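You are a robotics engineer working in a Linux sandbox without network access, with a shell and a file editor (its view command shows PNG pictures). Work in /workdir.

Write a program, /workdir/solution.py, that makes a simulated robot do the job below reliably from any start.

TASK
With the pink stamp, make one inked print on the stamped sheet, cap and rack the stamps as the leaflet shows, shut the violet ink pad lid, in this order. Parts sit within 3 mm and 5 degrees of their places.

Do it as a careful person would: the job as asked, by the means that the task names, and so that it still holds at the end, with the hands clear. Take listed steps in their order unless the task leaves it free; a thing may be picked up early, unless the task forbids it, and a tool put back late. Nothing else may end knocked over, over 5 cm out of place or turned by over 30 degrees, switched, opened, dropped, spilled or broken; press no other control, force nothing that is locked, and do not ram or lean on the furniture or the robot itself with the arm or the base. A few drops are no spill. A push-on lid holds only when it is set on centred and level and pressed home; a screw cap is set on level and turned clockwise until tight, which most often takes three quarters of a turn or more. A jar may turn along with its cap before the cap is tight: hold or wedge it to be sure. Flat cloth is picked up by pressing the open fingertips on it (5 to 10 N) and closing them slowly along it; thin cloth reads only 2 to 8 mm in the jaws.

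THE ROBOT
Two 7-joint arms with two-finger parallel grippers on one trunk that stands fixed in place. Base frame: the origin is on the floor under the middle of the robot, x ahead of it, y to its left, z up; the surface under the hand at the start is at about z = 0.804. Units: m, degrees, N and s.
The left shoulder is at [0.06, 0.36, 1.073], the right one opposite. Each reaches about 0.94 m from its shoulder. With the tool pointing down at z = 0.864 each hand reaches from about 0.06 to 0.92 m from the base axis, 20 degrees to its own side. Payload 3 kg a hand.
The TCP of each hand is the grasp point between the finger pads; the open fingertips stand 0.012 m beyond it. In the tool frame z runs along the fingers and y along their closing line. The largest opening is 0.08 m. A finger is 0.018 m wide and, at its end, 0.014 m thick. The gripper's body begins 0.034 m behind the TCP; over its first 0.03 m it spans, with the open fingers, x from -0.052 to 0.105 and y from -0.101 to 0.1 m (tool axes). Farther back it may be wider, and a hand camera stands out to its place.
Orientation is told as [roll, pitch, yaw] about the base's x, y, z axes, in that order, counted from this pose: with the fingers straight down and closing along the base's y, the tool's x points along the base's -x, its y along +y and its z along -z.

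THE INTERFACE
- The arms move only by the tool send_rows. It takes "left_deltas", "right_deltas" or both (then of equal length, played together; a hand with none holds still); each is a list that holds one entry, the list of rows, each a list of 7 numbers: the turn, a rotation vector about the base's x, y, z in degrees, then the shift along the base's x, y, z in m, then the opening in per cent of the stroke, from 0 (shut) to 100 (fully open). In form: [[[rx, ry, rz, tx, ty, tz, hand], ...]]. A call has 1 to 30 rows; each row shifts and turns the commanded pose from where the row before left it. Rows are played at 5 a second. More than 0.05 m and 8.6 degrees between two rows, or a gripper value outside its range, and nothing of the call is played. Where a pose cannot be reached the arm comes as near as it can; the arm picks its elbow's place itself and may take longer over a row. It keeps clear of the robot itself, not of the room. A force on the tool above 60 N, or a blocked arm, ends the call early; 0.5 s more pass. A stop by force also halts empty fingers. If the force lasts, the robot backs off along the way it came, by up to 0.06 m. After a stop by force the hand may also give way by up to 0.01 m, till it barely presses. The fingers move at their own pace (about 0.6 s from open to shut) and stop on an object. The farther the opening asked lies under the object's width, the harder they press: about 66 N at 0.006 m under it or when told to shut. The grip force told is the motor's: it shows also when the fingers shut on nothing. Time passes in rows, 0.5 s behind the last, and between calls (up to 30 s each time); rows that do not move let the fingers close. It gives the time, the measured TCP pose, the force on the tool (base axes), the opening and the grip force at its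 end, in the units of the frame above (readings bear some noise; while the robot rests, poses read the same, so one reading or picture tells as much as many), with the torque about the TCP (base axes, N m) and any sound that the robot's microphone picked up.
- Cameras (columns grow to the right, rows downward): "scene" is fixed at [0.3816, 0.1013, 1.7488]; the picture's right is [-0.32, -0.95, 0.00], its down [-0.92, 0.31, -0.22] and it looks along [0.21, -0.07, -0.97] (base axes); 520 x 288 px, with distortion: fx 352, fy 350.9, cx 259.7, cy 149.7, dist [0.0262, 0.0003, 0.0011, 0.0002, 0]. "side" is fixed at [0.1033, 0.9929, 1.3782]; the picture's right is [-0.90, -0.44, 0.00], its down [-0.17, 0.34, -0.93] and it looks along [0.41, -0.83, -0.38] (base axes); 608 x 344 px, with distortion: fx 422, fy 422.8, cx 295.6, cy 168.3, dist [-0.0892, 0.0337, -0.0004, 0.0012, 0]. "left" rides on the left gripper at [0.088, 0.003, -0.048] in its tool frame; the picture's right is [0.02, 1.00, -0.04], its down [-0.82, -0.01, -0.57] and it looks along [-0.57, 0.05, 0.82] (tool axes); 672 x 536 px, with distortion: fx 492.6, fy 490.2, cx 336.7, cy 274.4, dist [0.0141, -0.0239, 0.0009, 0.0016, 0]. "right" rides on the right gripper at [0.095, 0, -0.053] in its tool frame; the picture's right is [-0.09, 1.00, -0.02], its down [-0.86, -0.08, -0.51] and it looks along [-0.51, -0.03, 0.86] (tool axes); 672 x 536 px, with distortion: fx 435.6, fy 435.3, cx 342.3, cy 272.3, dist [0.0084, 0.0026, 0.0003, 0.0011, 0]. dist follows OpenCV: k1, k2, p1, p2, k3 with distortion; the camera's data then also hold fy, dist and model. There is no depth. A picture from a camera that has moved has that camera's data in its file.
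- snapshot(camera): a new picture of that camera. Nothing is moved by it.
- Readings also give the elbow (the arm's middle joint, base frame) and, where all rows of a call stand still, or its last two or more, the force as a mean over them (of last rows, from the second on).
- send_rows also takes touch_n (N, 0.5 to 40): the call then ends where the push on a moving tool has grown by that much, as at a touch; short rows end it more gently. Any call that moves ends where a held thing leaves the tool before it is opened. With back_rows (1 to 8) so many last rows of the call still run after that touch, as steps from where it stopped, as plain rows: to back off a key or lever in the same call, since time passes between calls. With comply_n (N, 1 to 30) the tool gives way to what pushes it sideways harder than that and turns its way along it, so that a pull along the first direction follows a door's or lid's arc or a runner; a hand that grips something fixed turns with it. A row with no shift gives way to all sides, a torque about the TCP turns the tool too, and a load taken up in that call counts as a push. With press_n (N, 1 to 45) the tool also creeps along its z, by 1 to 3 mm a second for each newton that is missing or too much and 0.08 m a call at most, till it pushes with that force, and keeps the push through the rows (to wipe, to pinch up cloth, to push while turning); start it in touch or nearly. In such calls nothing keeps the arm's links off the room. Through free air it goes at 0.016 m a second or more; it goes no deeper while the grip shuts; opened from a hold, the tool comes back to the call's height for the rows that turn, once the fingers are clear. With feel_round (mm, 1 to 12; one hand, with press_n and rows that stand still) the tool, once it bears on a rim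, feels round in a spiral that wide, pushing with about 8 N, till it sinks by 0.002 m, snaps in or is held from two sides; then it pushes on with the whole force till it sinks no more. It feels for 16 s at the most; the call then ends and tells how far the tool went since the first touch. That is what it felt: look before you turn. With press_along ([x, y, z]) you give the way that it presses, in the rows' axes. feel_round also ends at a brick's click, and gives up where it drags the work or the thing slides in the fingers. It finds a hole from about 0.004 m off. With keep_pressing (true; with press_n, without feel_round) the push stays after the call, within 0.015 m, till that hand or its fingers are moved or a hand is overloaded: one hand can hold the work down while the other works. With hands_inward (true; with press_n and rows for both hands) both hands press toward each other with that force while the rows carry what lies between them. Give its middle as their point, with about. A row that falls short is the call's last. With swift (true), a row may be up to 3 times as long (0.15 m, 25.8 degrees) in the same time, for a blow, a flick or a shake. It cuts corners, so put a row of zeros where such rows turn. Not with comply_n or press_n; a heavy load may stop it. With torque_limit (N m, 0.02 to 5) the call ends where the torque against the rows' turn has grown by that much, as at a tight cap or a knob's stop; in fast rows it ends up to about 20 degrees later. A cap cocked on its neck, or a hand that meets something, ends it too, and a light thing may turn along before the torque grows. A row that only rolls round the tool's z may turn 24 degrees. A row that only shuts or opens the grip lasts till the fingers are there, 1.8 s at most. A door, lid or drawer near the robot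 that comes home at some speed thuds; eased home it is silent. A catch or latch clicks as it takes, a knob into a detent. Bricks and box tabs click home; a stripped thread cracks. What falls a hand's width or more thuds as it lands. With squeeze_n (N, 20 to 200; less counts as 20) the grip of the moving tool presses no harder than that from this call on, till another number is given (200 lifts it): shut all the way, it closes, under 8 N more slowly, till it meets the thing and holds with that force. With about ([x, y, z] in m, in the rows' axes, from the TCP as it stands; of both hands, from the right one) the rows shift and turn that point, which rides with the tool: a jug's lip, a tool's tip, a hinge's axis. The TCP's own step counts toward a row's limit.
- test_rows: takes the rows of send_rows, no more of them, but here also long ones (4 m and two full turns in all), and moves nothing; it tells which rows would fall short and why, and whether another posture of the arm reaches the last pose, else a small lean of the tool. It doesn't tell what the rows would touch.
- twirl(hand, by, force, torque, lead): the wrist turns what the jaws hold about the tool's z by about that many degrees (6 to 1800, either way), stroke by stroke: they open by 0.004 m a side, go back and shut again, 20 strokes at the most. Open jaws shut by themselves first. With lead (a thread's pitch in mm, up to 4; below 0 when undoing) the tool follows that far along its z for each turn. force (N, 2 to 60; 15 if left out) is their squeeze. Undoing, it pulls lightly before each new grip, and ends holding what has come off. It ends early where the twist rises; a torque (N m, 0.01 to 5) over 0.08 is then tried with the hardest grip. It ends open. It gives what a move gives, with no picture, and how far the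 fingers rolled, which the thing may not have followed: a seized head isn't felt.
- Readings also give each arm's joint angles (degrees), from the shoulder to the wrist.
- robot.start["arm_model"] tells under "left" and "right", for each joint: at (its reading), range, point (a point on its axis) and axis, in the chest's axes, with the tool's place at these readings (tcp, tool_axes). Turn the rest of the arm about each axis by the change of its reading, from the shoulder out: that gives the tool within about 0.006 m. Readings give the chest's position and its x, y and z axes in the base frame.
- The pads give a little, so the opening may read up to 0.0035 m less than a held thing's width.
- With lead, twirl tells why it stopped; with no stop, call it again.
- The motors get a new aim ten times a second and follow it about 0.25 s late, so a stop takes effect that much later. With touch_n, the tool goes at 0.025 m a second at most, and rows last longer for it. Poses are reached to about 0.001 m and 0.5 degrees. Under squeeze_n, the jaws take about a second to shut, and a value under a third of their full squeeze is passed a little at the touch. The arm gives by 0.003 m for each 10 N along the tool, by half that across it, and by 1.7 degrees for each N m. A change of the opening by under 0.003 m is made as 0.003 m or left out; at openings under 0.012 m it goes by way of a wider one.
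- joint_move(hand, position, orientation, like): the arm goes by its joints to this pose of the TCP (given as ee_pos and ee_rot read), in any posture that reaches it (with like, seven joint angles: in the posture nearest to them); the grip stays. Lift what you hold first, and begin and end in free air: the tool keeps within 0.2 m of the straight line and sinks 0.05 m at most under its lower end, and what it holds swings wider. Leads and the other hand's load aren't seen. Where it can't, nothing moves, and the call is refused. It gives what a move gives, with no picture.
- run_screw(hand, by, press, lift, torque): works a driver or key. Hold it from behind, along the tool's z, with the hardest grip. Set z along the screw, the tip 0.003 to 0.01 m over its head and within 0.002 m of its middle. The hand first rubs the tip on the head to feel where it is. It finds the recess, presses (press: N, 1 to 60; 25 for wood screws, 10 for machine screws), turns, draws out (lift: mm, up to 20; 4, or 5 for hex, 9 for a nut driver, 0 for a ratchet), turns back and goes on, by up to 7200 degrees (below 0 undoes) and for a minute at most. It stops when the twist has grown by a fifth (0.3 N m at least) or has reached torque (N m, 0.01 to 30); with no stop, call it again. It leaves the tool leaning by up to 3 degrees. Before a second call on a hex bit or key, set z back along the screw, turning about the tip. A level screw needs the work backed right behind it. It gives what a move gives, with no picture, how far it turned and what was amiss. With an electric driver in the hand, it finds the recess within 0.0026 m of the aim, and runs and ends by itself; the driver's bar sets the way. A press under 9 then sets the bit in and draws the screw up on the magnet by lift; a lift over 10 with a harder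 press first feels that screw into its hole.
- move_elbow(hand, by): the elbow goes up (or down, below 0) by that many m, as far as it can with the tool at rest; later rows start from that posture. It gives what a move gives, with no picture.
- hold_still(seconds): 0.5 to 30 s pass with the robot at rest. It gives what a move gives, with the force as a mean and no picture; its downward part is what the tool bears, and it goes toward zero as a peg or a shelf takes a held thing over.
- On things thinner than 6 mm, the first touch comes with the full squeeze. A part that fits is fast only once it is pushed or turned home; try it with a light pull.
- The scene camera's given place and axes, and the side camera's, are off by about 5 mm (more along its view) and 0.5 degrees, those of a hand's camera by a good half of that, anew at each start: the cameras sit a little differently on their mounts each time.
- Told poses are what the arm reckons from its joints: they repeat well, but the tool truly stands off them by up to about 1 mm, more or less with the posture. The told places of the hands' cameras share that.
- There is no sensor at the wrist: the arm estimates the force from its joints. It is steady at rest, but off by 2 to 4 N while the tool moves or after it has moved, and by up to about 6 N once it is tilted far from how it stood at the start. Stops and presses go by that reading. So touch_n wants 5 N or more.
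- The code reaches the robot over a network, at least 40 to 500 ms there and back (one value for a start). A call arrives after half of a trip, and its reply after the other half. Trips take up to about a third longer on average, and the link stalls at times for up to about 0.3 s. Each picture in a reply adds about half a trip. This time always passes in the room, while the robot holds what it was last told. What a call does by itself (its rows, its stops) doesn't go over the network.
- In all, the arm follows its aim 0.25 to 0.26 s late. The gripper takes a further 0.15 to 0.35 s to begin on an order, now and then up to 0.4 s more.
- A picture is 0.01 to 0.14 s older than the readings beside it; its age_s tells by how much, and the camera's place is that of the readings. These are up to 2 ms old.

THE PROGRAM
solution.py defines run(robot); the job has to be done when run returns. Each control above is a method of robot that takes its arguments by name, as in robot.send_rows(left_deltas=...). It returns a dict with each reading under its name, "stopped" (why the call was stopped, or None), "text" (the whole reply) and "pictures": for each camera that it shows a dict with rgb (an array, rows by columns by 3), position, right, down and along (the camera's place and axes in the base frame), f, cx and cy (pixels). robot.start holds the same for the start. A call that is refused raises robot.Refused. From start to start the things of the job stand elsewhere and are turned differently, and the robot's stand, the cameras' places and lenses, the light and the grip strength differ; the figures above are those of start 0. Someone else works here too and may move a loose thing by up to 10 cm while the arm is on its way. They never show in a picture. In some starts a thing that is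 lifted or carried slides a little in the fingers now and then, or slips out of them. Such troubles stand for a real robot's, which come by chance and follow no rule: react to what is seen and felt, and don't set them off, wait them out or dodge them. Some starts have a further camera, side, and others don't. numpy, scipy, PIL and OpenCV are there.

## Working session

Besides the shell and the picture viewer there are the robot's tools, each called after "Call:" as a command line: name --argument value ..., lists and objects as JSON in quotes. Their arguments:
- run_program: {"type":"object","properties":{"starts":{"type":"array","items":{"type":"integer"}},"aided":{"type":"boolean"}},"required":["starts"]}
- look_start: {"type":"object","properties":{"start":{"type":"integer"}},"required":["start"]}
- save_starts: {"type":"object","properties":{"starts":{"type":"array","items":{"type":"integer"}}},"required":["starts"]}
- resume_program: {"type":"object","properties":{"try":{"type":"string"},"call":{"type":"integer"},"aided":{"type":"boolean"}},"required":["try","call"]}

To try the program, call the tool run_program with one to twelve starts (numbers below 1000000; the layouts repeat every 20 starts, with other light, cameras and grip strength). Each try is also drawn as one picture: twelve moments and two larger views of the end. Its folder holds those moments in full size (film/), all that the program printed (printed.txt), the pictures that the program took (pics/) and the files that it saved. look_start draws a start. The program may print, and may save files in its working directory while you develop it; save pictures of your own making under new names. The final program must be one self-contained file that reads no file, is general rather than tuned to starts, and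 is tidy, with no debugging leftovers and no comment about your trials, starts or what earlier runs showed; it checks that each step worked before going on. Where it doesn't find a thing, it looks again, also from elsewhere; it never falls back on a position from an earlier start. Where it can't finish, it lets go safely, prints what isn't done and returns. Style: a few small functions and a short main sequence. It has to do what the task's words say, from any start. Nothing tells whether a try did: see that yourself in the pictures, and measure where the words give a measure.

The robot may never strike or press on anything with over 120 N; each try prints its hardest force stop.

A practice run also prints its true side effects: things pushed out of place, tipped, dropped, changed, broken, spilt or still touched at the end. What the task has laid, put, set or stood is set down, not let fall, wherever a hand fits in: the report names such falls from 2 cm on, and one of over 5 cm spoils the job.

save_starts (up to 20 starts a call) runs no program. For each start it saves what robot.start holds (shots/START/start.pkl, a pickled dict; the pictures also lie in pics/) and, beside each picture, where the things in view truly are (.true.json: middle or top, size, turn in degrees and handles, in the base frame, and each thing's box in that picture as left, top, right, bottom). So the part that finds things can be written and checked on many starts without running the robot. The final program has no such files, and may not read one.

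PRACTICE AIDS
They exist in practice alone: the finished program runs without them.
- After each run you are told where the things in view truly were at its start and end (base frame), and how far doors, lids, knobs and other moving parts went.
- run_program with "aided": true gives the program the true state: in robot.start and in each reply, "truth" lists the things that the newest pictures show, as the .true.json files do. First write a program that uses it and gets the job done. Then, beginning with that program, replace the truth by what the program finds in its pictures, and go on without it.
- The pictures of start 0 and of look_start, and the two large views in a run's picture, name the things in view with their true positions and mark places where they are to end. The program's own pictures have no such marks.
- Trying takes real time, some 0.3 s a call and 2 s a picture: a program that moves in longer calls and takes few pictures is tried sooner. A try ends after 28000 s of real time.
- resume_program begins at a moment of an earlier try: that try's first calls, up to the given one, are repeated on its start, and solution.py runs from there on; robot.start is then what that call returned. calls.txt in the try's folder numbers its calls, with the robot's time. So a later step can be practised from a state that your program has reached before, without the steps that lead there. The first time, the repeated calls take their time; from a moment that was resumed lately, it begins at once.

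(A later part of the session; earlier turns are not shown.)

```bash
cd /workdir; cat > tab.py <<'E'
import json,pickle,sys
for s in range(20):
    t=json.load(open(f'shots/{s}/pics/000_scene.true.json'))['things']
    d=pickle.load(open(f'shots/{s}/start.pkl','rb'))
    print('---',s,d['left_ee_pos'],d['left_ee_rot'],d['right_ee_pos'],d['right_ee_rot'],{c:(p['rgb'].shape[:2],p['f']) for c,p in d['pictures'].items()}, d['pictures']['scene']['position'])
    for o in t:
        print('   ',o['name'],o['centre'],o.get('size',''),o.get('yaw',''),o.get('tilt',''),o.get('now',''),o.get('foot_top_z',''))
E
python3 tab.py
```

```text
--- 0 [0.5893, 0.3151, 1.1543] [0.0, 0.0, -0.1] [0.6103, -0.1767, 1.0597] [0.0, 0.0, 0.0] {'scene': ((288, 520), 352.0), 'right': ((536, 672), 435.6), 'left': ((536, 672), 492.6), 'side': ((344, 608), 422.0)} [0.3816 0.1013 1.7488]
    pink stamp [0.615, 0.032, 0.82] [0.024, 0.024, 0.032] -66.0 180  [0.804, 0.836]
    stamped sheet [0.626, -0.27, 0.805]     
    wooden stamp stand [0.699, 0.096, 0.816] [0.156, 0.072, 0.024] -105.0 0  [0.804, 0.828]
    teal stamp [0.644, 0.137, 0.82] [0.024, 0.024, 0.032] 71.0 180  [0.804, 0.836]
    cream stamp [0.629, 0.085, 0.82] [0.024, 0.024, 0.032] 82.0 180  [0.804, 0.836]
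    pink stamp cap [0.558, 0.133, 0.81] [0.026, 0.026, 0.01] -86.0 0  [0.804, 0.815]
    teal stamp cap [0.554, 0.045, 0.81] [0.026, 0.026, 0.01] -99.0 0  [0.804, 0.815]
    cream stamp cap [0.594, 0.2, 0.81] [0.026, 0.026, 0.01] -103.0 0  [0.804, 0.815]
    violet ink pad lid [0.639, -0.13, 0.814]    173.4 
    violet ink pad [0.588, -0.098, 0.809] [0.088, 0.057, 0.01] -123.0 0  [0.804, 0.815]
    blank white sheet [0.625, 0.403, 0.805]     
    stamp stand leaflet [0.871, 0.048, 0.931] [0.401, 0.184, 0.253] -88.0 0  [0.804, 1.057]
    red ink pad lid [0.763, 0.39, 0.816]    -0.0 
    red ink pad [0.763, 0.389, 0.809] [0.088, 0.057, 0.01] -86.0 0  [0.804, 0.815]
--- 1 [0.4958, 0.2593, 1.0805] [0.0, 0.0, 0.0] [0.5166, -0.1529, 1.1325] [-0.1, 0.0, 0.1] {'scene': ((288, 520), 374.8), 'right': ((536, 672), 480.8), 'left': ((536, 672), 493.1), 'side': ((344, 608), 434.8)} [0.8716 0.04   1.7048]
    pink stamp [0.619, 0.081, 0.821] [0.024, 0.024, 0.032] -62.0 180  [0.805, 0.837]
    stamped sheet [0.638, -0.232, 0.805]     
    wooden stamp stand [0.733, 0.094, 0.817] [0.156, 0.072, 0.024] -94.0 0  [0.805, 0.829]
    teal stamp [0.638, 0.196, 0.821] [0.024, 0.024, 0.032] 80.0 180  [0.805, 0.837]
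    cream stamp [0.631, 0.137, 0.821] [0.024, 0.024, 0.032] 91.0 180  [0.805, 0.837]
    pink stamp cap [0.555, 0.178, 0.81] [0.026, 0.026, 0.01] -82.0 0  [0.805, 0.815]
    teal stamp cap [0.562, 0.092, 0.81] [0.026, 0.026, 0.01] -90.0 0  [0.805, 0.815]
    cream stamp cap [0.579, 0.246, 0.81] [0.026, 0.026, 0.01] -94.0 0  [0.805, 0.815]
    violet ink pad lid [0.68, -0.067, 0.821]    160.8 
    blank white sheet [0.625, 0.441, 0.805]     
    violet ink pad [0.627, -0.04, 0.81] [0.088, 0.057, 0.01] -117.0 0  [0.805, 0.815]
    red ink pad lid [0.776, 0.445, 0.817]    -0.0 
    red ink pad [0.776, 0.444, 0.81] [0.088, 0.057, 0.01] -83.0 0  [0.805, 0.815]
--- 2 [0.6167, 0.2343, 1.112] [0.0, 0.0, 0.0] [0.6614, -0.2173, 1.1085] [0.0, 0.0, 0.1] {'scene': ((288, 520), 405.7), 'right': ((536, 672), 506.0), 'left': ((536, 672), 483.1), 'side': ((344, 608), 426.2)} [0.2966 0.0185 2.0649]
    pink stamp [0.699, -0.044, 0.822] [0.024, 0.024, 0.032] -55.0 180  [0.806, 0.838]
    stamped sheet [0.795, -0.317, 0.806]     
    wooden stamp stand [0.762, 0.035, 0.818] [0.156, 0.072, 0.024] -73.0 0  [0.806, 0.83]
    teal stamp [0.676, 0.09, 0.822] [0.024, 0.024, 0.032] 100.0 180  [0.806, 0.838]
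    cream stamp [0.683, 0.013, 0.822] [0.024, 0.024, 0.032] 103.0 180  [0.806, 0.838]
    pink stamp cap [0.624, 0.044, 0.811] [0.026, 0.026, 0.01] -75.0 0  [0.806, 0.816]
    teal stamp cap [0.64, -0.034, 0.811] [0.026, 0.026, 0.01] -70.0 0  [0.806, 0.816]
    cream stamp cap [0.608, 0.108, 0.811] [0.026, 0.026, 0.01] -82.0 0  [0.806, 0.816]
    violet ink pad lid [0.749, -0.096, 0.821]    162.7 
    violet ink pad [0.718, -0.146, 0.811] [0.088, 0.057, 0.01] -32.0 0  [0.806, 0.816]
    blank white sheet [0.605, 0.329, 0.806]     
    red ink pad lid [0.754, 0.375, 0.818]    -0.0 
    red ink pad [0.755, 0.374, 0.811] [0.088, 0.057, 0.01] -31.0 0  [0.806, 0.816]
    sponge [0.88, 0.334, 0.822]     
    stamp stand leaflet [0.976, -0.051, 0.938] [0.419, 0.192, 0.265] -72.0 0  [0.806, 1.071]
    yellow slip [0.522, 0.545, 0.806]     
--- 3 [0.5696, 0.1293, 1.0855] [0.0, -0.1, 0.0] [0.4778, -0.3123, 1.1059] [0.0, -0.1, 0.2] {'scene': ((288, 520), 353.5), 'right': ((536, 672), 519.7), 'left': ((536, 672), 518.7), 'side': ((344, 608), 430.5)} [0.3092 0.0251 1.6913]
    pink stamp [0.611, -0.125, 0.809] [0.024, 0.024, 0.032] -73.0 180  [0.793, 0.825]
    stamped sheet [0.617, -0.414, 0.793]     
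    wooden stamp stand [0.7, -0.069, 0.805] [0.156, 0.072, 0.024] -112.0 0  [0.793, 0.817]
    teal stamp [0.63, 0.003, 0.809] [0.024, 0.024, 0.032] 79.0 180  [0.793, 0.825]
    cream stamp [0.627, -0.051, 0.809] [0.024, 0.024, 0.032] 90.0 180  [0.793, 0.825]
    pink stamp cap [0.566, -0.018, 0.798] [0.026, 0.026, 0.01] -93.0 0  [0.793, 0.803]
    teal stamp cap [0.553, -0.1, 0.798] [0.026, 0.026, 0.01] -91.0 0  [0.793, 0.803]
    cream stamp cap [0.577, 0.06, 0.798] [0.026, 0.026, 0.01] -95.0 0  [0.793, 0.803]
    violet ink pad lid [0.634, -0.229, 0.808]    160.8 
    blank white sheet [0.637, 0.259, 0.793]     
    violet ink pad [0.581, -0.203, 0.798] [0.088, 0.057, 0.01] -118.0 0  [0.793, 0.803]
    red ink pad lid [0.778, 0.258, 0.805]    -0.0 
    red ink pad [0.779, 0.257, 0.798] [0.088, 0.057, 0.01] -39.0 0  [0.793, 0.803]
    stamp stand leaflet [0.882, -0.056, 0.923] [0.412, 0.189, 0.26] -89.0 0  [0.793, 1.053]
--- 4 [0.4707, 0.3328, 1.047] [0.0, 0.1, 0.0] [0.5433, -0.2055, 1.0996] [0.0, 0.0, 0.0] {'scene': ((288, 520), 358.0), 'right': ((536, 672), 465.1), 'left': ((536, 672), 494.7), 'side': ((344, 608), 411.2)} [ 0.4009 -0.0119  1.7485]
    pink stamp [0.639, 0.034, 0.816] [0.024, 0.024, 0.032] -49.0 180  [0.8, 0.832]
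    stamped sheet [0.73, -0.239, 0.8]     
    wooden stamp stand [0.733, 0.102, 0.812] [0.156, 0.072, 0.024] -75.0 0  [0.8, 0.824]
    teal stamp [0.627, 0.168, 0.816] [0.024, 0.024, 0.032] 93.0 180  [0.8, 0.832]
    cream stamp [0.647, 0.117, 0.816] [0.024, 0.024, 0.032] 114.0 180  [0.8, 0.832]
    pink stamp cap [0.554, 0.114, 0.805] [0.026, 0.026, 0.01] -69.0 0  [0.8, 0.81]
    teal stamp cap [0.577, 0.049, 0.805] [0.026, 0.026, 0.01] -77.0 0  [0.8, 0.81]
    cream stamp cap [0.556, 0.197, 0.805] [0.026, 0.026, 0.01] -71.0 0  [0.8, 0.81]
    violet ink pad lid [0.696, -0.052, 0.816]    159.6 
    blank white sheet [0.553, 0.411, 0.8]     
    red ink pad lid [0.691, 0.433, 0.812]    -0.0 
    red ink pad [0.69, 0.432, 0.805] [0.088, 0.057, 0.01] -126.0 0  [0.8, 0.81]
    violet ink pad [0.638, -0.057, 0.805] [0.088, 0.057, 0.01] -86.0 0  [0.8, 0.81]
    yellow slip [0.475, 0.629, 0.8]     
--- 5 [0.4687, 0.2611, 1.1014] [0.0, 0.0, -0.1] [0.5151, -0.1887, 1.1498] [0.0, 0.0, 0.0] {'scene': ((288, 520), 397.7), 'right': ((536, 672), 442.2), 'left': ((536, 672), 511.3), 'side': ((344, 608), 434.8)} [ 0.4607 -0.0523  1.7426]
    pink stamp [0.674, 0.023, 0.816] [0.024, 0.024, 0.032] -56.0 180  [0.8, 0.832]
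    stamped sheet [0.766, -0.251, 0.801]     
    wooden stamp stand [0.74, 0.091, 0.812] [0.156, 0.072, 0.024] -90.0 0  [0.8, 0.824]
    teal stamp [0.662, 0.15, 0.816] [0.024, 0.024, 0.032] 96.0 180  [0.8, 0.832]
    cream stamp [0.664, 0.096, 0.816] [0.024, 0.024, 0.032] 96.0 180  [0.8, 0.832]
    pink stamp cap [0.6, 0.113, 0.805] [0.026, 0.026, 0.01] -76.0 0  [0.8, 0.811]
    teal stamp cap [0.619, 0.028, 0.805] [0.026, 0.026, 0.01] -74.0 0  [0.8, 0.811]
    cream stamp cap [0.602, 0.2, 0.805] [0.026, 0.026, 0.01] -89.0 0  [0.8, 0.811]
    violet ink pad lid [0.79, -0.134, 0.817]    158.9 
    blank white sheet [0.585, 0.398, 0.801]     
    red ink pad lid [0.71, 0.44, 0.812]    -0.0 
    red ink pad [0.711, 0.44, 0.805] [0.088, 0.057, 0.01] -52.0 0  [0.8, 0.81]
    violet ink pad [0.753, -0.087, 0.805] [0.088, 0.057, 0.01] -143.0 0  [0.8, 0.81]
--- 6 [0.5151, 0.1738, 1.1401] [0.0, 0.0, 0.1] [0.6327, -0.2907, 1.0622] [0.0, 0.0, 0.0] {'scene': ((288, 520), 313.3), 'right': ((536, 672), 411.3), 'left': ((536, 672), 426.8), 'side': ((344, 608), 426.2)} [ 0.477  -0.0727  1.7157]
    pink stamp [0.645, -0.037, 0.812] [0.024, 0.024, 0.032] -62.0 180  [0.796, 0.828]
    stamped sheet [0.71, -0.318, 0.796]     
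    wooden stamp stand [0.75, 0.069, 0.808] [0.156, 0.072, 0.024] -80.0 0  [0.796, 0.82]
    teal stamp [0.644, 0.087, 0.812] [0.024, 0.024, 0.032] 86.0 180  [0.796, 0.828]
    cream stamp [0.662, 0.042, 0.812] [0.024, 0.024, 0.032] 102.0 180  [0.796, 0.828]
    pink stamp cap [0.58, 0.06, 0.801] [0.026, 0.026, 0.01] -82.0 0  [0.796, 0.806]
    teal stamp cap [0.579, -0.025, 0.801] [0.026, 0.026, 0.01] -84.0 0  [0.796, 0.806]
    cream stamp cap [0.59, 0.139, 0.801] [0.026, 0.026, 0.01] -83.0 0  [0.796, 0.806]
    violet ink pad lid [0.693, -0.103, 0.803]    178.0 
    violet ink pad [0.661, -0.153, 0.801] [0.088, 0.057, 0.01] -33.0 0  [0.796, 0.806]
    blank white sheet [0.593, 0.345, 0.796]     
    red ink pad lid [0.742, 0.365, 0.808]    -0.0 
--- 7 [0.6203, 0.1592, 1.0956] [0.0, 0.0, 0.0] [0.5233, -0.2108, 1.0443] [0.0, -0.3, 0.3] {'scene': ((288, 520), 303.8), 'right': ((536, 672), 453.4), 'left': ((536, 672), 471.0), 'side': ((344, 608), 426.2)} [0.3515 0.0532 1.6826]
    pink stamp [0.651, -0.07, 0.813] [0.024, 0.024, 0.032] -57.0 180  [0.797, 0.829]
    stamped sheet [0.689, -0.381, 0.798]     
    wooden stamp stand [0.754, -0.038, 0.809] [0.156, 0.072, 0.024] -97.0 0  [0.797, 0.821]
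    teal stamp [0.655, 0.049, 0.813] [0.024, 0.024, 0.032] 75.0 180  [0.797, 0.829]
    cream stamp [0.675, -0.006, 0.813] [0.024, 0.024, 0.032] 101.0 180  [0.797, 0.829]
    pink stamp cap [0.578, 0.021, 0.803] [0.026, 0.026, 0.01] -77.0 0  [0.797, 0.808]
    teal stamp cap [0.571, -0.05, 0.803] [0.026, 0.026, 0.01] -95.0 0  [0.797, 0.808]
    cream stamp cap [0.605, 0.093, 0.803] [0.026, 0.026, 0.01] -84.0 0  [0.797, 0.808]
    violet ink pad lid [0.71, -0.213, 0.808]    170.5 
    violet ink pad [0.65, -0.217, 0.803] [0.088, 0.057, 0.01] -87.0 0  [0.797, 0.808]
    blank white sheet [0.617, 0.288, 0.798]     
    red ink pad lid [0.765, 0.304, 0.809]    -0.0 
    red ink pad [0.765, 0.303, 0.803] [0.088, 0.057, 0.01] -83.0 0  [0.797, 0.808]
    stamp stand leaflet [0.917, -0.11, 0.92] [0.389, 0.179, 0.246] -89.0 0  [0.797, 1.043]
    sponge [0.921, 0.304, 0.814]     
--- 8 [0.5736, 0.3106, 1.052] [0.0, 0.0, 0.2] [0.5946, -0.2297, 1.1234] [0.0, 0.0, 0.0] {'scene': ((288, 520), 352.1), 'right': ((536, 672), 507.5), 'left': ((536, 672), 417.6), 'side': ((344, 608), 448.1)} [ 0.4197 -0.0122  1.7343]
    pink stamp [0.609, 0.017, 0.811] [0.024, 0.024, 0.032] -56.0 180  [0.795, 0.827]
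    stamped sheet [0.667, -0.268, 0.796]     
    wooden stamp stand [0.7, 0.101, 0.807] [0.156, 0.072, 0.024] -81.0 0  [0.795, 0.819]
    teal stamp [0.594, 0.147, 0.811] [0.024, 0.024, 0.032] 89.0 180  [0.795, 0.827]
    cream stamp [0.63, 0.094, 0.811] [0.024, 0.024, 0.032] 107.0 180  [0.795, 0.827]
    pink stamp cap [0.535, 0.106, 0.8] [0.026, 0.026, 0.01] -76.0 0  [0.795, 0.806]
    teal stamp cap [0.536, 0.032, 0.8] [0.026, 0.026, 0.01] -81.0 0  [0.795, 0.806]
    cream stamp cap [0.549, 0.184, 0.8] [0.026, 0.026, 0.01] -78.0 0  [0.795, 0.806]
    violet ink pad lid [0.683, -0.094, 0.804]    173.7 
    blank white sheet [0.551, 0.396, 0.796]     
    red ink pad lid [0.681, 0.424, 0.807]    -0.0 
    red ink pad [0.682, 0.424, 0.8] [0.088, 0.057, 0.01] -59.0 0  [0.795, 0.805]
    violet ink pad [0.625, -0.107, 0.8] [0.088, 0.057, 0.01] -78.0 0  [0.795, 0.805]
    sponge [0.856, 0.452, 0.812]     
    yellow slip [0.493, 0.619, 0.796]     
    stamp stand leaflet [0.881, 0.066, 0.923] [0.403, 0.185, 0.255] -77.0 0  [0.795, 1.05]
--- 9 [0.5985, 0.2001, 1.1314] [0.0, 0.0, 0.0] [0.5616, -0.2245, 1.1276] [0.0, 0.0, 0.0] {'scene': ((288, 520), 324.6), 'right': ((536, 672), 476.4), 'left': ((536, 672), 485.5), 'side': ((344, 608), 415.0)} [0.4006 0.0655 1.7074]
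    pink stamp [0.644, -0.058, 0.816] [0.024, 0.024, 0.032] -80.0 180  [0.8, 0.832]
    stamped sheet [0.616, -0.345, 0.801]     
    wooden stamp stand [0.742, -0.047, 0.812] [0.156, 0.072, 0.024] -107.0 0  [0.8, 0.824]
    teal stamp [0.698, 0.07, 0.816] [0.024, 0.024, 0.032] 66.0 180  [0.8, 0.832]
    cream stamp [0.688, 0.019, 0.816] [0.024, 0.024, 0.032] 91.0 180  [0.8, 0.832]
    pink stamp cap [0.614, 0.055, 0.805] [0.026, 0.026, 0.01] -100.0 0  [0.8, 0.811]
    teal stamp cap [0.6, -0.014, 0.805] [0.026, 0.026, 0.01] -104.0 0  [0.8, 0.811]
    cream stamp cap [0.634, 0.128, 0.805] [0.026, 0.026, 0.01] -94.0 0  [0.8, 0.811]
    violet ink pad lid [0.65, -0.175, 0.813]    165.9 
    violet ink pad [0.593, -0.157, 0.805] [0.088, 0.057, 0.01] -109.0 0  [0.8, 0.81]
    blank white sheet [0.717, 0.321, 0.801]     
    stamp stand leaflet [0.888, -0.125, 0.924] [0.392, 0.18, 0.247] -100.0 0  [0.8, 1.048]
    red ink pad lid [0.855, 0.307, 0.812]    -0.0 
    red ink pad [0.854, 0.306, 0.805] [0.088, 0.057, 0.01] -137.0 0  [0.8, 0.81]
--- 10 [0.5525, 0.2398, 1.0843] [0.0, 0.0, 0.1] [0.5354, -0.28, 1.0777] [0.0, 0.0, 0.0] {'scene': ((288, 520), 397.7), 'right': ((536, 672), 460.3), 'left': ((536, 672), 416.7), 'side': ((344, 608), 417.8)} [ 0.478  -0.1601  1.7502]
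    pink stamp [0.683, -0.079, 0.813] [0.024, 0.024, 0.032] -55.0 180  [0.797, 0.829]
    stamped sheet [0.778, -0.352, 0.797]     
    wooden stamp stand [0.783, -0.032, 0.809] [0.156, 0.072, 0.024] -67.0 0  [0.797, 0.821]
    teal stamp [0.655, 0.052, 0.813] [0.024, 0.024, 0.032] 94.0 180  [0.797, 0.829]
    cream stamp [0.693, 0.01, 0.813] [0.024, 0.024, 0.032] 108.0 180  [0.797, 0.829]
    pink stamp cap [0.607, 0.009, 0.802] [0.026, 0.026, 0.01] -75.0 0  [0.797, 0.807]
    teal stamp cap [0.607, -0.067, 0.802] [0.026, 0.026, 0.01] -76.0 0  [0.797, 0.807]
    cream stamp cap [0.611, 0.099, 0.802] [0.026, 0.026, 0.01] -77.0 0  [0.797, 0.807]
    violet ink pad lid [0.791, -0.193, 0.812]    161.2 
    blank white sheet [0.589, 0.294, 0.797]     
    red ink pad lid [0.724, 0.343, 0.809]    -0.0 
    red ink pad [0.725, 0.343, 0.802] [0.088, 0.057, 0.01] -21.0 0  [0.797, 0.807]
    violet ink pad [0.732, -0.192, 0.802] [0.088, 0.057, 0.01] -91.0 0  [0.797, 0.807]
    yellow slip [0.506, 0.51, 0.797]     
    desk lamp [0.709, 0.584, 1.025] [0.17, 0.374, 0.456] -75.0 0  [0.797, 1.253]
--- 11 [0.5872, 0.2197, 1.1531] [0.0, 0.0, 0.0] [0.6086, -0.2368, 1.1041] [0.0, 0.0, 0.0] {'scene': ((288, 520), 306.3), 'right': ((536, 672), 473.9), 'left': ((536, 672), 462.1), 'side': ((344, 608), 430.5)} [0.4705 0.0647 1.7364]
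    pink stamp [0.642, -0.035, 0.824] [0.024, 0.024, 0.032] -63.0 180  [0.808, 0.84]
    stamped sheet [0.616, -0.339, 0.808]     
    wooden stamp stand [0.736, -0.037, 0.82] [0.156, 0.072, 0.024] -103.0 0  [0.808, 0.832]
    teal stamp [0.676, 0.066, 0.824] [0.024, 0.024, 0.032] 67.0 180  [0.808, 0.84]
    cream stamp [0.67, 0.014, 0.824] [0.024, 0.024, 0.032] 81.0 180  [0.808, 0.84]
    pink stamp cap [0.58, 0.063, 0.813] [0.026, 0.026, 0.01] -83.0 0  [0.808, 0.818]
    teal stamp cap [0.579, -0.019, 0.813] [0.026, 0.026, 0.01] -103.0 0  [0.808, 0.818]
    cream stamp cap [0.638, 0.131, 0.813] [0.026, 0.026, 0.01] -104.0 0  [0.808, 0.818]
    violet ink pad lid [0.654, -0.176, 0.814]    178.0 
    violet ink pad [0.601, -0.148, 0.813] [0.088, 0.057, 0.01] -119.0 0  [0.808, 0.818]
    blank white sheet [0.696, 0.33, 0.808]     
    stamp stand leaflet [0.917, -0.061, 0.933] [0.397, 0.182, 0.251] -94.0 0  [0.808, 1.058]
    red ink pad lid [0.848, 0.313, 0.82]    -0.0 
    red ink pad [0.848, 0.312, 0.813] [0.088, 0.057, 0.01] -113.0 0  [0.808, 0.818]
--- 12 [0.5937, 0.1796, 1.0936] [0.0, 0.0, 0.0] [0.5426, -0.2985, 1.0638] [0.0, 0.0, 0.1] {'scene': ((288, 520), 379.7), 'right': ((536, 672), 403.8), 'left': ((536, 672), 518.6), 'side': ((344, 608), 434.8)} [0.3422 0.011  1.7351]
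    pink stamp [0.637, -0.038, 0.816] [0.024, 0.024, 0.032] -60.0 180  [0.8, 0.832]
    stamped sheet [0.647, -0.331, 0.8]     
    wooden stamp stand [0.724, 0.007, 0.812] [0.156, 0.072, 0.024] -100.0 0  [0.8, 0.824]
    teal stamp [0.647, 0.074, 0.816] [0.024, 0.024, 0.032] 79.0 180  [0.8, 0.832]
    cream stamp [0.658, 0.017, 0.816] [0.024, 0.024, 0.032] 90.0 180  [0.8, 0.832]
    pink stamp cap [0.569, 0.056, 0.805] [0.026, 0.026, 0.01] -80.0 0  [0.8, 0.81]
    teal stamp cap [0.57, -0.029, 0.805] [0.026, 0.026, 0.01] -91.0 0  [0.8, 0.81]
    cream stamp cap [0.608, 0.127, 0.805] [0.026, 0.026, 0.01] -95.0 0  [0.8, 0.81]
    violet ink pad lid [0.704, -0.209, 0.816]    159.7 
    violet ink pad [0.679, -0.155, 0.805] [0.088, 0.057, 0.01] -156.0 0  [0.8, 0.81]
    blank white sheet [0.649, 0.343, 0.8]     
    red ink pad lid [0.788, 0.343, 0.812]    -0.0 
    red ink pad [0.788, 0.342, 0.805] [0.088, 0.057, 0.01] -115.0 0  [0.8, 0.81]
    stamp stand leaflet [0.899, 0.033, 0.93] [0.412, 0.189, 0.26] -92.0 0  [0.8, 1.06]
--- 13 [0.5931, 0.1277, 1.098] [0.0, 0.0, 0.0] [0.463, -0.2831, 1.1432] [0.0, 0.0, 0.1] {'scene': ((288, 520), 277.8), 'right': ((536, 672), 429.3), 'left': ((536, 672), 466.0), 'side': ((344, 608), 430.5)} [0.4498 0.017  1.7335]
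    pink stamp [0.624, -0.156, 0.824] [0.024, 0.024, 0.032] -77.0 180  [0.808, 0.84]
    stamped sheet [0.579, -0.451, 0.809]     
    wooden stamp stand [0.722, -0.142, 0.82] [0.156, 0.072, 0.024] -106.0 0  [0.808, 0.832]
    teal stamp [0.644, -0.042, 0.824] [0.024, 0.024, 0.032] 75.0 180  [0.808, 0.84]
    cream stamp [0.652, -0.108, 0.824] [0.024, 0.024, 0.032] 90.0 180  [0.808, 0.84]
    pink stamp cap [0.587, -0.046, 0.814] [0.026, 0.026, 0.01] -97.0 0  [0.808, 0.819]
    teal stamp cap [0.561, -0.141, 0.814] [0.026, 0.026, 0.01] -95.0 0  [0.808, 0.819]
    cream stamp cap [0.601, 0.001, 0.814] [0.026, 0.026, 0.01] -95.0 0  [0.808, 0.819]
    violet ink pad lid [0.608, -0.273, 0.82]    169.6 
    blank white sheet [0.696, 0.212, 0.809]     
    violet ink pad [0.559, -0.239, 0.814] [0.088, 0.057, 0.01] -126.0 0  [0.808, 0.819]
    red ink pad lid [0.833, 0.189, 0.82]    -0.0 
    red ink pad [0.832, 0.189, 0.814] [0.088, 0.057, 0.01] -152.0 0  [0.808, 0.819]
    yellow slip [0.718, 0.443, 0.809]     
--- 14 [0.5297, 0.2742, 1.1204] [0.0, 0.0, 0.0] [0.6138, -0.2309, 1.1506] [0.0, 0.0, 0.1] {'scene': ((288, 520), 333.7), 'right': ((536, 672), 517.1), 'left': ((536, 672), 449.6), 'side': ((344, 608), 452.5)} [0.4464 0.0524 1.7722]
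    pink stamp [0.574, -0.033, 0.821] [0.024, 0.024, 0.032] -64.0 180  [0.805, 0.837]
    stamped sheet [0.615, -0.32, 0.805]     
    wooden stamp stand [0.659, 0.01, 0.817] [0.156, 0.072, 0.024] -78.0 0  [0.805, 0.829]
    teal stamp [0.582, 0.107, 0.821] [0.024, 0.024, 0.032] 84.0 180  [0.805, 0.837]
    cream stamp [0.582, 0.015, 0.821] [0.024, 0.024, 0.032] 97.0 180  [0.805, 0.837]
    pink stamp cap [0.514, 0.066, 0.81] [0.026, 0.026, 0.01] -84.0 0  [0.805, 0.815]
    teal stamp cap [0.515, -0.003, 0.81] [0.026, 0.026, 0.01] -86.0 0  [0.805, 0.815]
    cream stamp cap [0.518, 0.117, 0.81] [0.026, 0.026, 0.01] -88.0 0  [0.805, 0.815]
    violet ink pad lid [0.634, -0.137, 0.816]    169.6 
    blank white sheet [0.55, 0.35, 0.805]     
    red ink pad lid [0.68, 0.357, 0.817]    -0.0 
    violet ink pad [0.575, -0.148, 0.81] [0.088, 0.057, 0.01] -80.0 0  [0.805, 0.815]
    red ink pad [0.68, 0.356, 0.81] [0.088, 0.057, 0.01] -89.0 0  [0.805, 0.815]
    stamp stand leaflet [0.839, -0.077, 0.931] [0.399, 0.183, 0.252] -82.0 0  [0.805, 1.057]
    yellow slip [0.509, 0.578, 0.805]     
    sponge [0.849, 0.311, 0.821]     
--- 15 [0.5727, 0.134, 1.0716] [0.0, 0.0, -0.1] [0.4889, -0.3056, 1.1564] [0.0, 0.0, 0.0] {'scene': ((288, 520), 334.1), 'right': ((536, 672), 427.2), 'left': ((536, 672), 503.3), 'side': ((344, 608), 439.1)} [ 0.3932 -0.0028  1.7444]
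    pink stamp [0.599, -0.138, 0.824] [0.024, 0.024, 0.032] -69.0 180  [0.808, 0.84]
    stamped sheet [0.558, -0.434, 0.808]     
    wooden stamp stand [0.702, -0.101, 0.82] [0.156, 0.072, 0.024] -102.0 0  [0.808, 0.832]
    teal stamp [0.63, -0.024, 0.824] [0.024, 0.024, 0.032] 64.0 180  [0.808, 0.84]
    cream stamp [0.628, -0.068, 0.824] [0.024, 0.024, 0.032] 85.0 180  [0.808, 0.84]
    pink stamp cap [0.548, -0.034, 0.813] [0.026, 0.026, 0.01] -89.0 0  [0.808, 0.818]
    teal stamp cap [0.53, -0.105, 0.813] [0.026, 0.026, 0.01] -106.0 0  [0.808, 0.818]
    cream stamp cap [0.587, 0.046, 0.813] [0.026, 0.026, 0.01] -100.0 0  [0.808, 0.818]
    violet ink pad lid [0.655, -0.241, 0.815]    178.0 
    blank white sheet [0.655, 0.232, 0.808]     
    red ink pad lid [0.803, 0.219, 0.82]    -0.0 
    red ink pad [0.803, 0.218, 0.813] [0.088, 0.057, 0.01] -116.0 0  [0.808, 0.818]
    violet ink pad [0.602, -0.268, 0.813] [0.088, 0.057, 0.01] -63.0 0  [0.808, 0.818]
    sponge [0.91, 0.155, 0.824]     
    stamp stand leaflet [0.85, -0.145, 0.935] [0.401, 0.184, 0.253] -99.0 0  [0.808, 1.061]
    yellow slip [0.67, 0.463, 0.808]     
--- 16 [0.5406, 0.1852, 1.1178] [0.0, 0.0, -0.1] [0.4809, -0.2369, 1.1429] [0.0, 0.0, 0.0] {'scene': ((288, 520), 356.4), 'right': ((536, 672), 451.5), 'left': ((536, 672), 497.3), 'side': ((344, 608), 426.2)} [0.3887 0.0441 1.7776]
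    pink stamp [0.598, -0.029, 0.807] [0.024, 0.024, 0.032] -61.0 180  [0.791, 0.823]
    stamped sheet [0.591, -0.322, 0.791]     
    wooden stamp stand [0.7, -0.016, 0.803] [0.156, 0.072, 0.024] -93.0 0  [0.791, 0.815]
    teal stamp [0.624, 0.08, 0.807] [0.024, 0.024, 0.032] 67.0 180  [0.791, 0.823]
    cream stamp [0.623, 0.036, 0.807] [0.024, 0.024, 0.032] 88.0 180  [0.791, 0.823]
    pink stamp cap [0.532, 0.067, 0.796] [0.026, 0.026, 0.01] -81.0 0  [0.791, 0.801]
    teal stamp cap [0.527, -0.005, 0.796] [0.026, 0.026, 0.01] -103.0 0  [0.791, 0.801]
    cream stamp cap [0.576, 0.148, 0.796] [0.026, 0.026, 0.01] -97.0 0  [0.791, 0.801]
    violet ink pad lid [0.629, -0.11, 0.799]    175.1 
    violet ink pad [0.586, -0.151, 0.796] [0.088, 0.057, 0.01] -48.0 0  [0.791, 0.801]
    blank white sheet [0.63, 0.35, 0.791]     
    red ink pad lid [0.779, 0.336, 0.803]    -0.0 
    red ink pad [0.779, 0.335, 0.796] [0.088, 0.057, 0.01] -117.0 0  [0.791, 0.801]
    stamp stand leaflet [0.878, 0.044, 0.916] [0.394, 0.181, 0.249] -97.0 0  [0.791, 1.04]
--- 17 [0.5467, 0.1901, 1.1546] [0.0, 0.0, 0.0] [0.6539, -0.2353, 1.1404] [0.0, 0.1, 0.0] {'scene': ((288, 520), 361.0), 'right': ((536, 672), 478.7), 'left': ((536, 672), 420.7), 'side': ((344, 608), 439.1)} [ 0.2893 -0.0382  1.7159]
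    pink stamp [0.625, -0.049, 0.824] [0.024, 0.024, 0.032] -80.0 180  [0.808, 0.84]
    stamped sheet [0.597, -0.336, 0.808]     
    wooden stamp stand [0.732, 0.002, 0.82] [0.156, 0.072, 0.024] -103.0 0  [0.808, 0.832]
    teal stamp [0.647, 0.091, 0.824] [0.024, 0.024, 0.032] 74.0 180  [0.808, 0.84]
    cream stamp [0.665, 0.03, 0.824] [0.024, 0.024, 0.032] 88.0 180  [0.808, 0.84]
    pink stamp cap [0.594, 0.064, 0.813] [0.026, 0.026, 0.01] -100.0 0  [0.808, 0.818]
    teal stamp cap [0.561, -0.005, 0.813] [0.026, 0.026, 0.01] -96.0 0  [0.808, 0.818]
    cream stamp cap [0.618, 0.141, 0.813] [0.026, 0.026, 0.01] -97.0 0  [0.808, 0.818]
    violet ink pad lid [0.627, -0.172, 0.82]    167.9 
    violet ink pad [0.569, -0.16, 0.813] [0.088, 0.057, 0.01] -102.0 0  [0.808, 0.818]
    stamp stand leaflet [0.89, -0.134, 0.939] [0.417, 0.191, 0.263] -103.0 0  [0.808, 1.071]
    blank white sheet [0.696, 0.33, 0.808]     
--- 18 [0.5079, 0.228, 1.0451] [0.0, 0.0, 0.1] [0.5072, -0.2311, 1.0526] [0.0, 0.0, 0.0] {'scene': ((288, 520), 397.7), 'right': ((536, 672), 461.4), 'left': ((536, 672), 464.0), 'side': ((344, 608), 434.8)} [ 0.3869 -0.0934  1.7322]
    pink stamp [0.654, -0.005, 0.809] [0.024, 0.024, 0.032] -58.0 180  [0.793, 0.825]
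    stamped sheet [0.738, -0.282, 0.794]     
    wooden stamp stand [0.719, 0.168, 0.805] [0.156, 0.072, 0.024] 101.0 0  [0.793, 0.817]
    teal stamp [0.646, 0.119, 0.809] [0.024, 0.024, 0.032] 96.0 180  [0.793, 0.825]
    cream stamp [0.663, 0.064, 0.809] [0.024, 0.024, 0.032] 106.0 180  [0.793, 0.825]
    pink stamp cap [0.582, 0.087, 0.799] [0.026, 0.026, 0.01] -78.0 0  [0.793, 0.804]
    teal stamp cap [0.602, -0.002, 0.799] [0.026, 0.026, 0.01] -74.0 0  [0.793, 0.804]
    cream stamp cap [0.584, 0.156, 0.799] [0.026, 0.026, 0.01] -79.0 0  [0.793, 0.804]
    violet ink pad lid [0.703, -0.148, 0.803]    173.1 
    blank white sheet [0.576, 0.372, 0.794]     
    violet ink pad [0.68, -0.093, 0.798] [0.088, 0.057, 0.01] -158.0 0  [0.793, 0.804]
    red ink pad lid [0.707, 0.394, 0.805]    -0.0 
    red ink pad [0.708, 0.394, 0.798] [0.088, 0.057, 0.01] -62.0 0  [0.793, 0.804]
    stamp stand leaflet [0.885, 0.139, 0.919] [0.398, 0.183, 0.251] -80.0 0  [0.793, 1.045]
    yellow slip [0.502, 0.591, 0.794]     
--- 19 [0.4613, 0.2439, 1.12] [0.0, 0.0, 0.2] [0.5665, -0.1592, 1.0486] [0.0, 0.0, 0.0] {'scene': ((288, 520), 386.0), 'right': ((536, 672), 468.4), 'left': ((536, 672), 405.8), 'side': ((344, 608), 430.5)} [0.4945 0.1337 1.7396]
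    pink stamp [0.683, 0.008, 0.81] [0.024, 0.024, 0.032] -77.0 180  [0.794, 0.826]
    stamped sheet [0.625, -0.279, 0.794]     
    wooden stamp stand [0.781, 0.053, 0.806] [0.156, 0.072, 0.024] -117.0 0  [0.794, 0.818]
    teal stamp [0.722, 0.138, 0.81] [0.024, 0.024, 0.032] 60.0 180  [0.794, 0.826]
    cream stamp [0.712, 0.065, 0.81] [0.024, 0.024, 0.032] 84.0 180  [0.794, 0.826]
    pink stamp cap [0.646, 0.118, 0.799] [0.026, 0.026, 0.01] -97.0 0  [0.794, 0.804]
    teal stamp cap [0.616, 0.064, 0.799] [0.026, 0.026, 0.01] -110.0 0  [0.794, 0.804]
    cream stamp cap [0.673, 0.179, 0.799] [0.026, 0.026, 0.01] -101.0 0  [0.794, 0.804]
    violet ink pad lid [0.734, -0.088, 0.81]    160.1 
    violet ink pad [0.677, -0.104, 0.799] [0.088, 0.057, 0.01] -74.0 0  [0.794, 0.804]
    stamp stand leaflet [0.943, -0.013, 0.923] [0.409, 0.187, 0.258] -108.0 0  [0.794, 1.052]
```

```bash
cd /workdir; mkdir -p v; python3 -c "
import pickle,cv2,numpy as np
for g in range(0,20,4):
  ims=[]
  for s in range(g,g+4):
    d=pickle.load(open(f'shots/{s}/start.pkl','rb'))
    im=cv2.resize(d['pictures']['scene']['rgb'][:,:,::-1],(1040,576),interpolation=cv2.INTER_CUBIC)
    cv2.putText(im,str(s),(10,30),0,1,(0,255,255),2)
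    ims.append(im)
  cv2.imwrite(f'v/scene{g}.png',np.vstack([np.hstack(ims[:2]),np.hstack(ims[2:])]))
"
```

```text
(no output)
```

View /workdir/v/scene0.png

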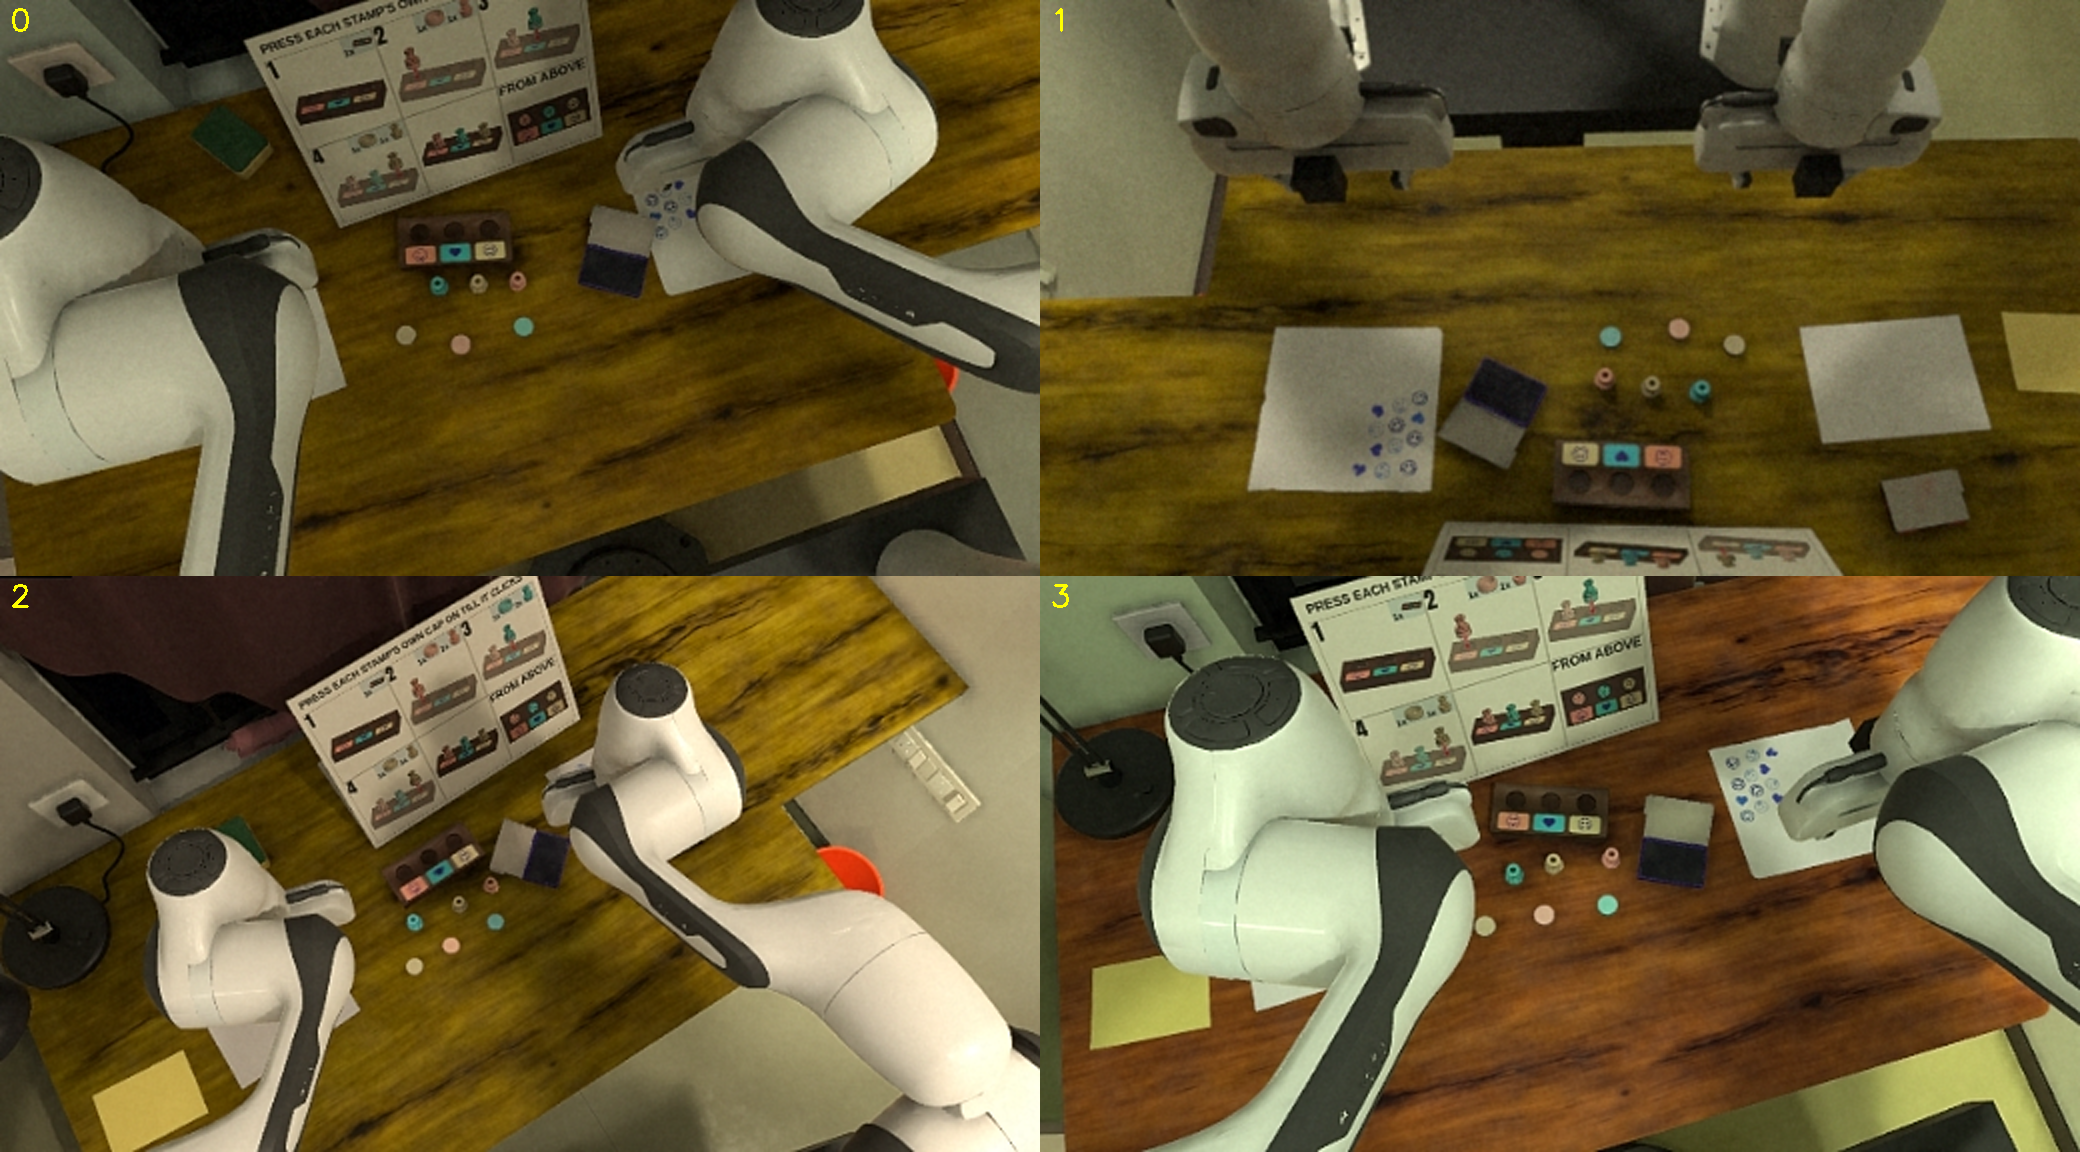

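```bash
cd /workdir; python3 -c "
import pickle,cv2,numpy as np
ims=[]
for s in range(4,20):
    d=pickle.load(open(f'shots/{s}/start.pkl','rb'))
    im=d['pictures']['scene']['rgb'][:,:,::-1].copy()
    cv2.putText(im,str(s),(10,30),0,1,(0,255,255),2)
    ims.append(im)
cv2.imwrite(f'v/sceneall.png',np.vstack([np.hstack(ims[i:i+4]) for i in range(0,16,4)]))
"
```

```text
(no output)
```

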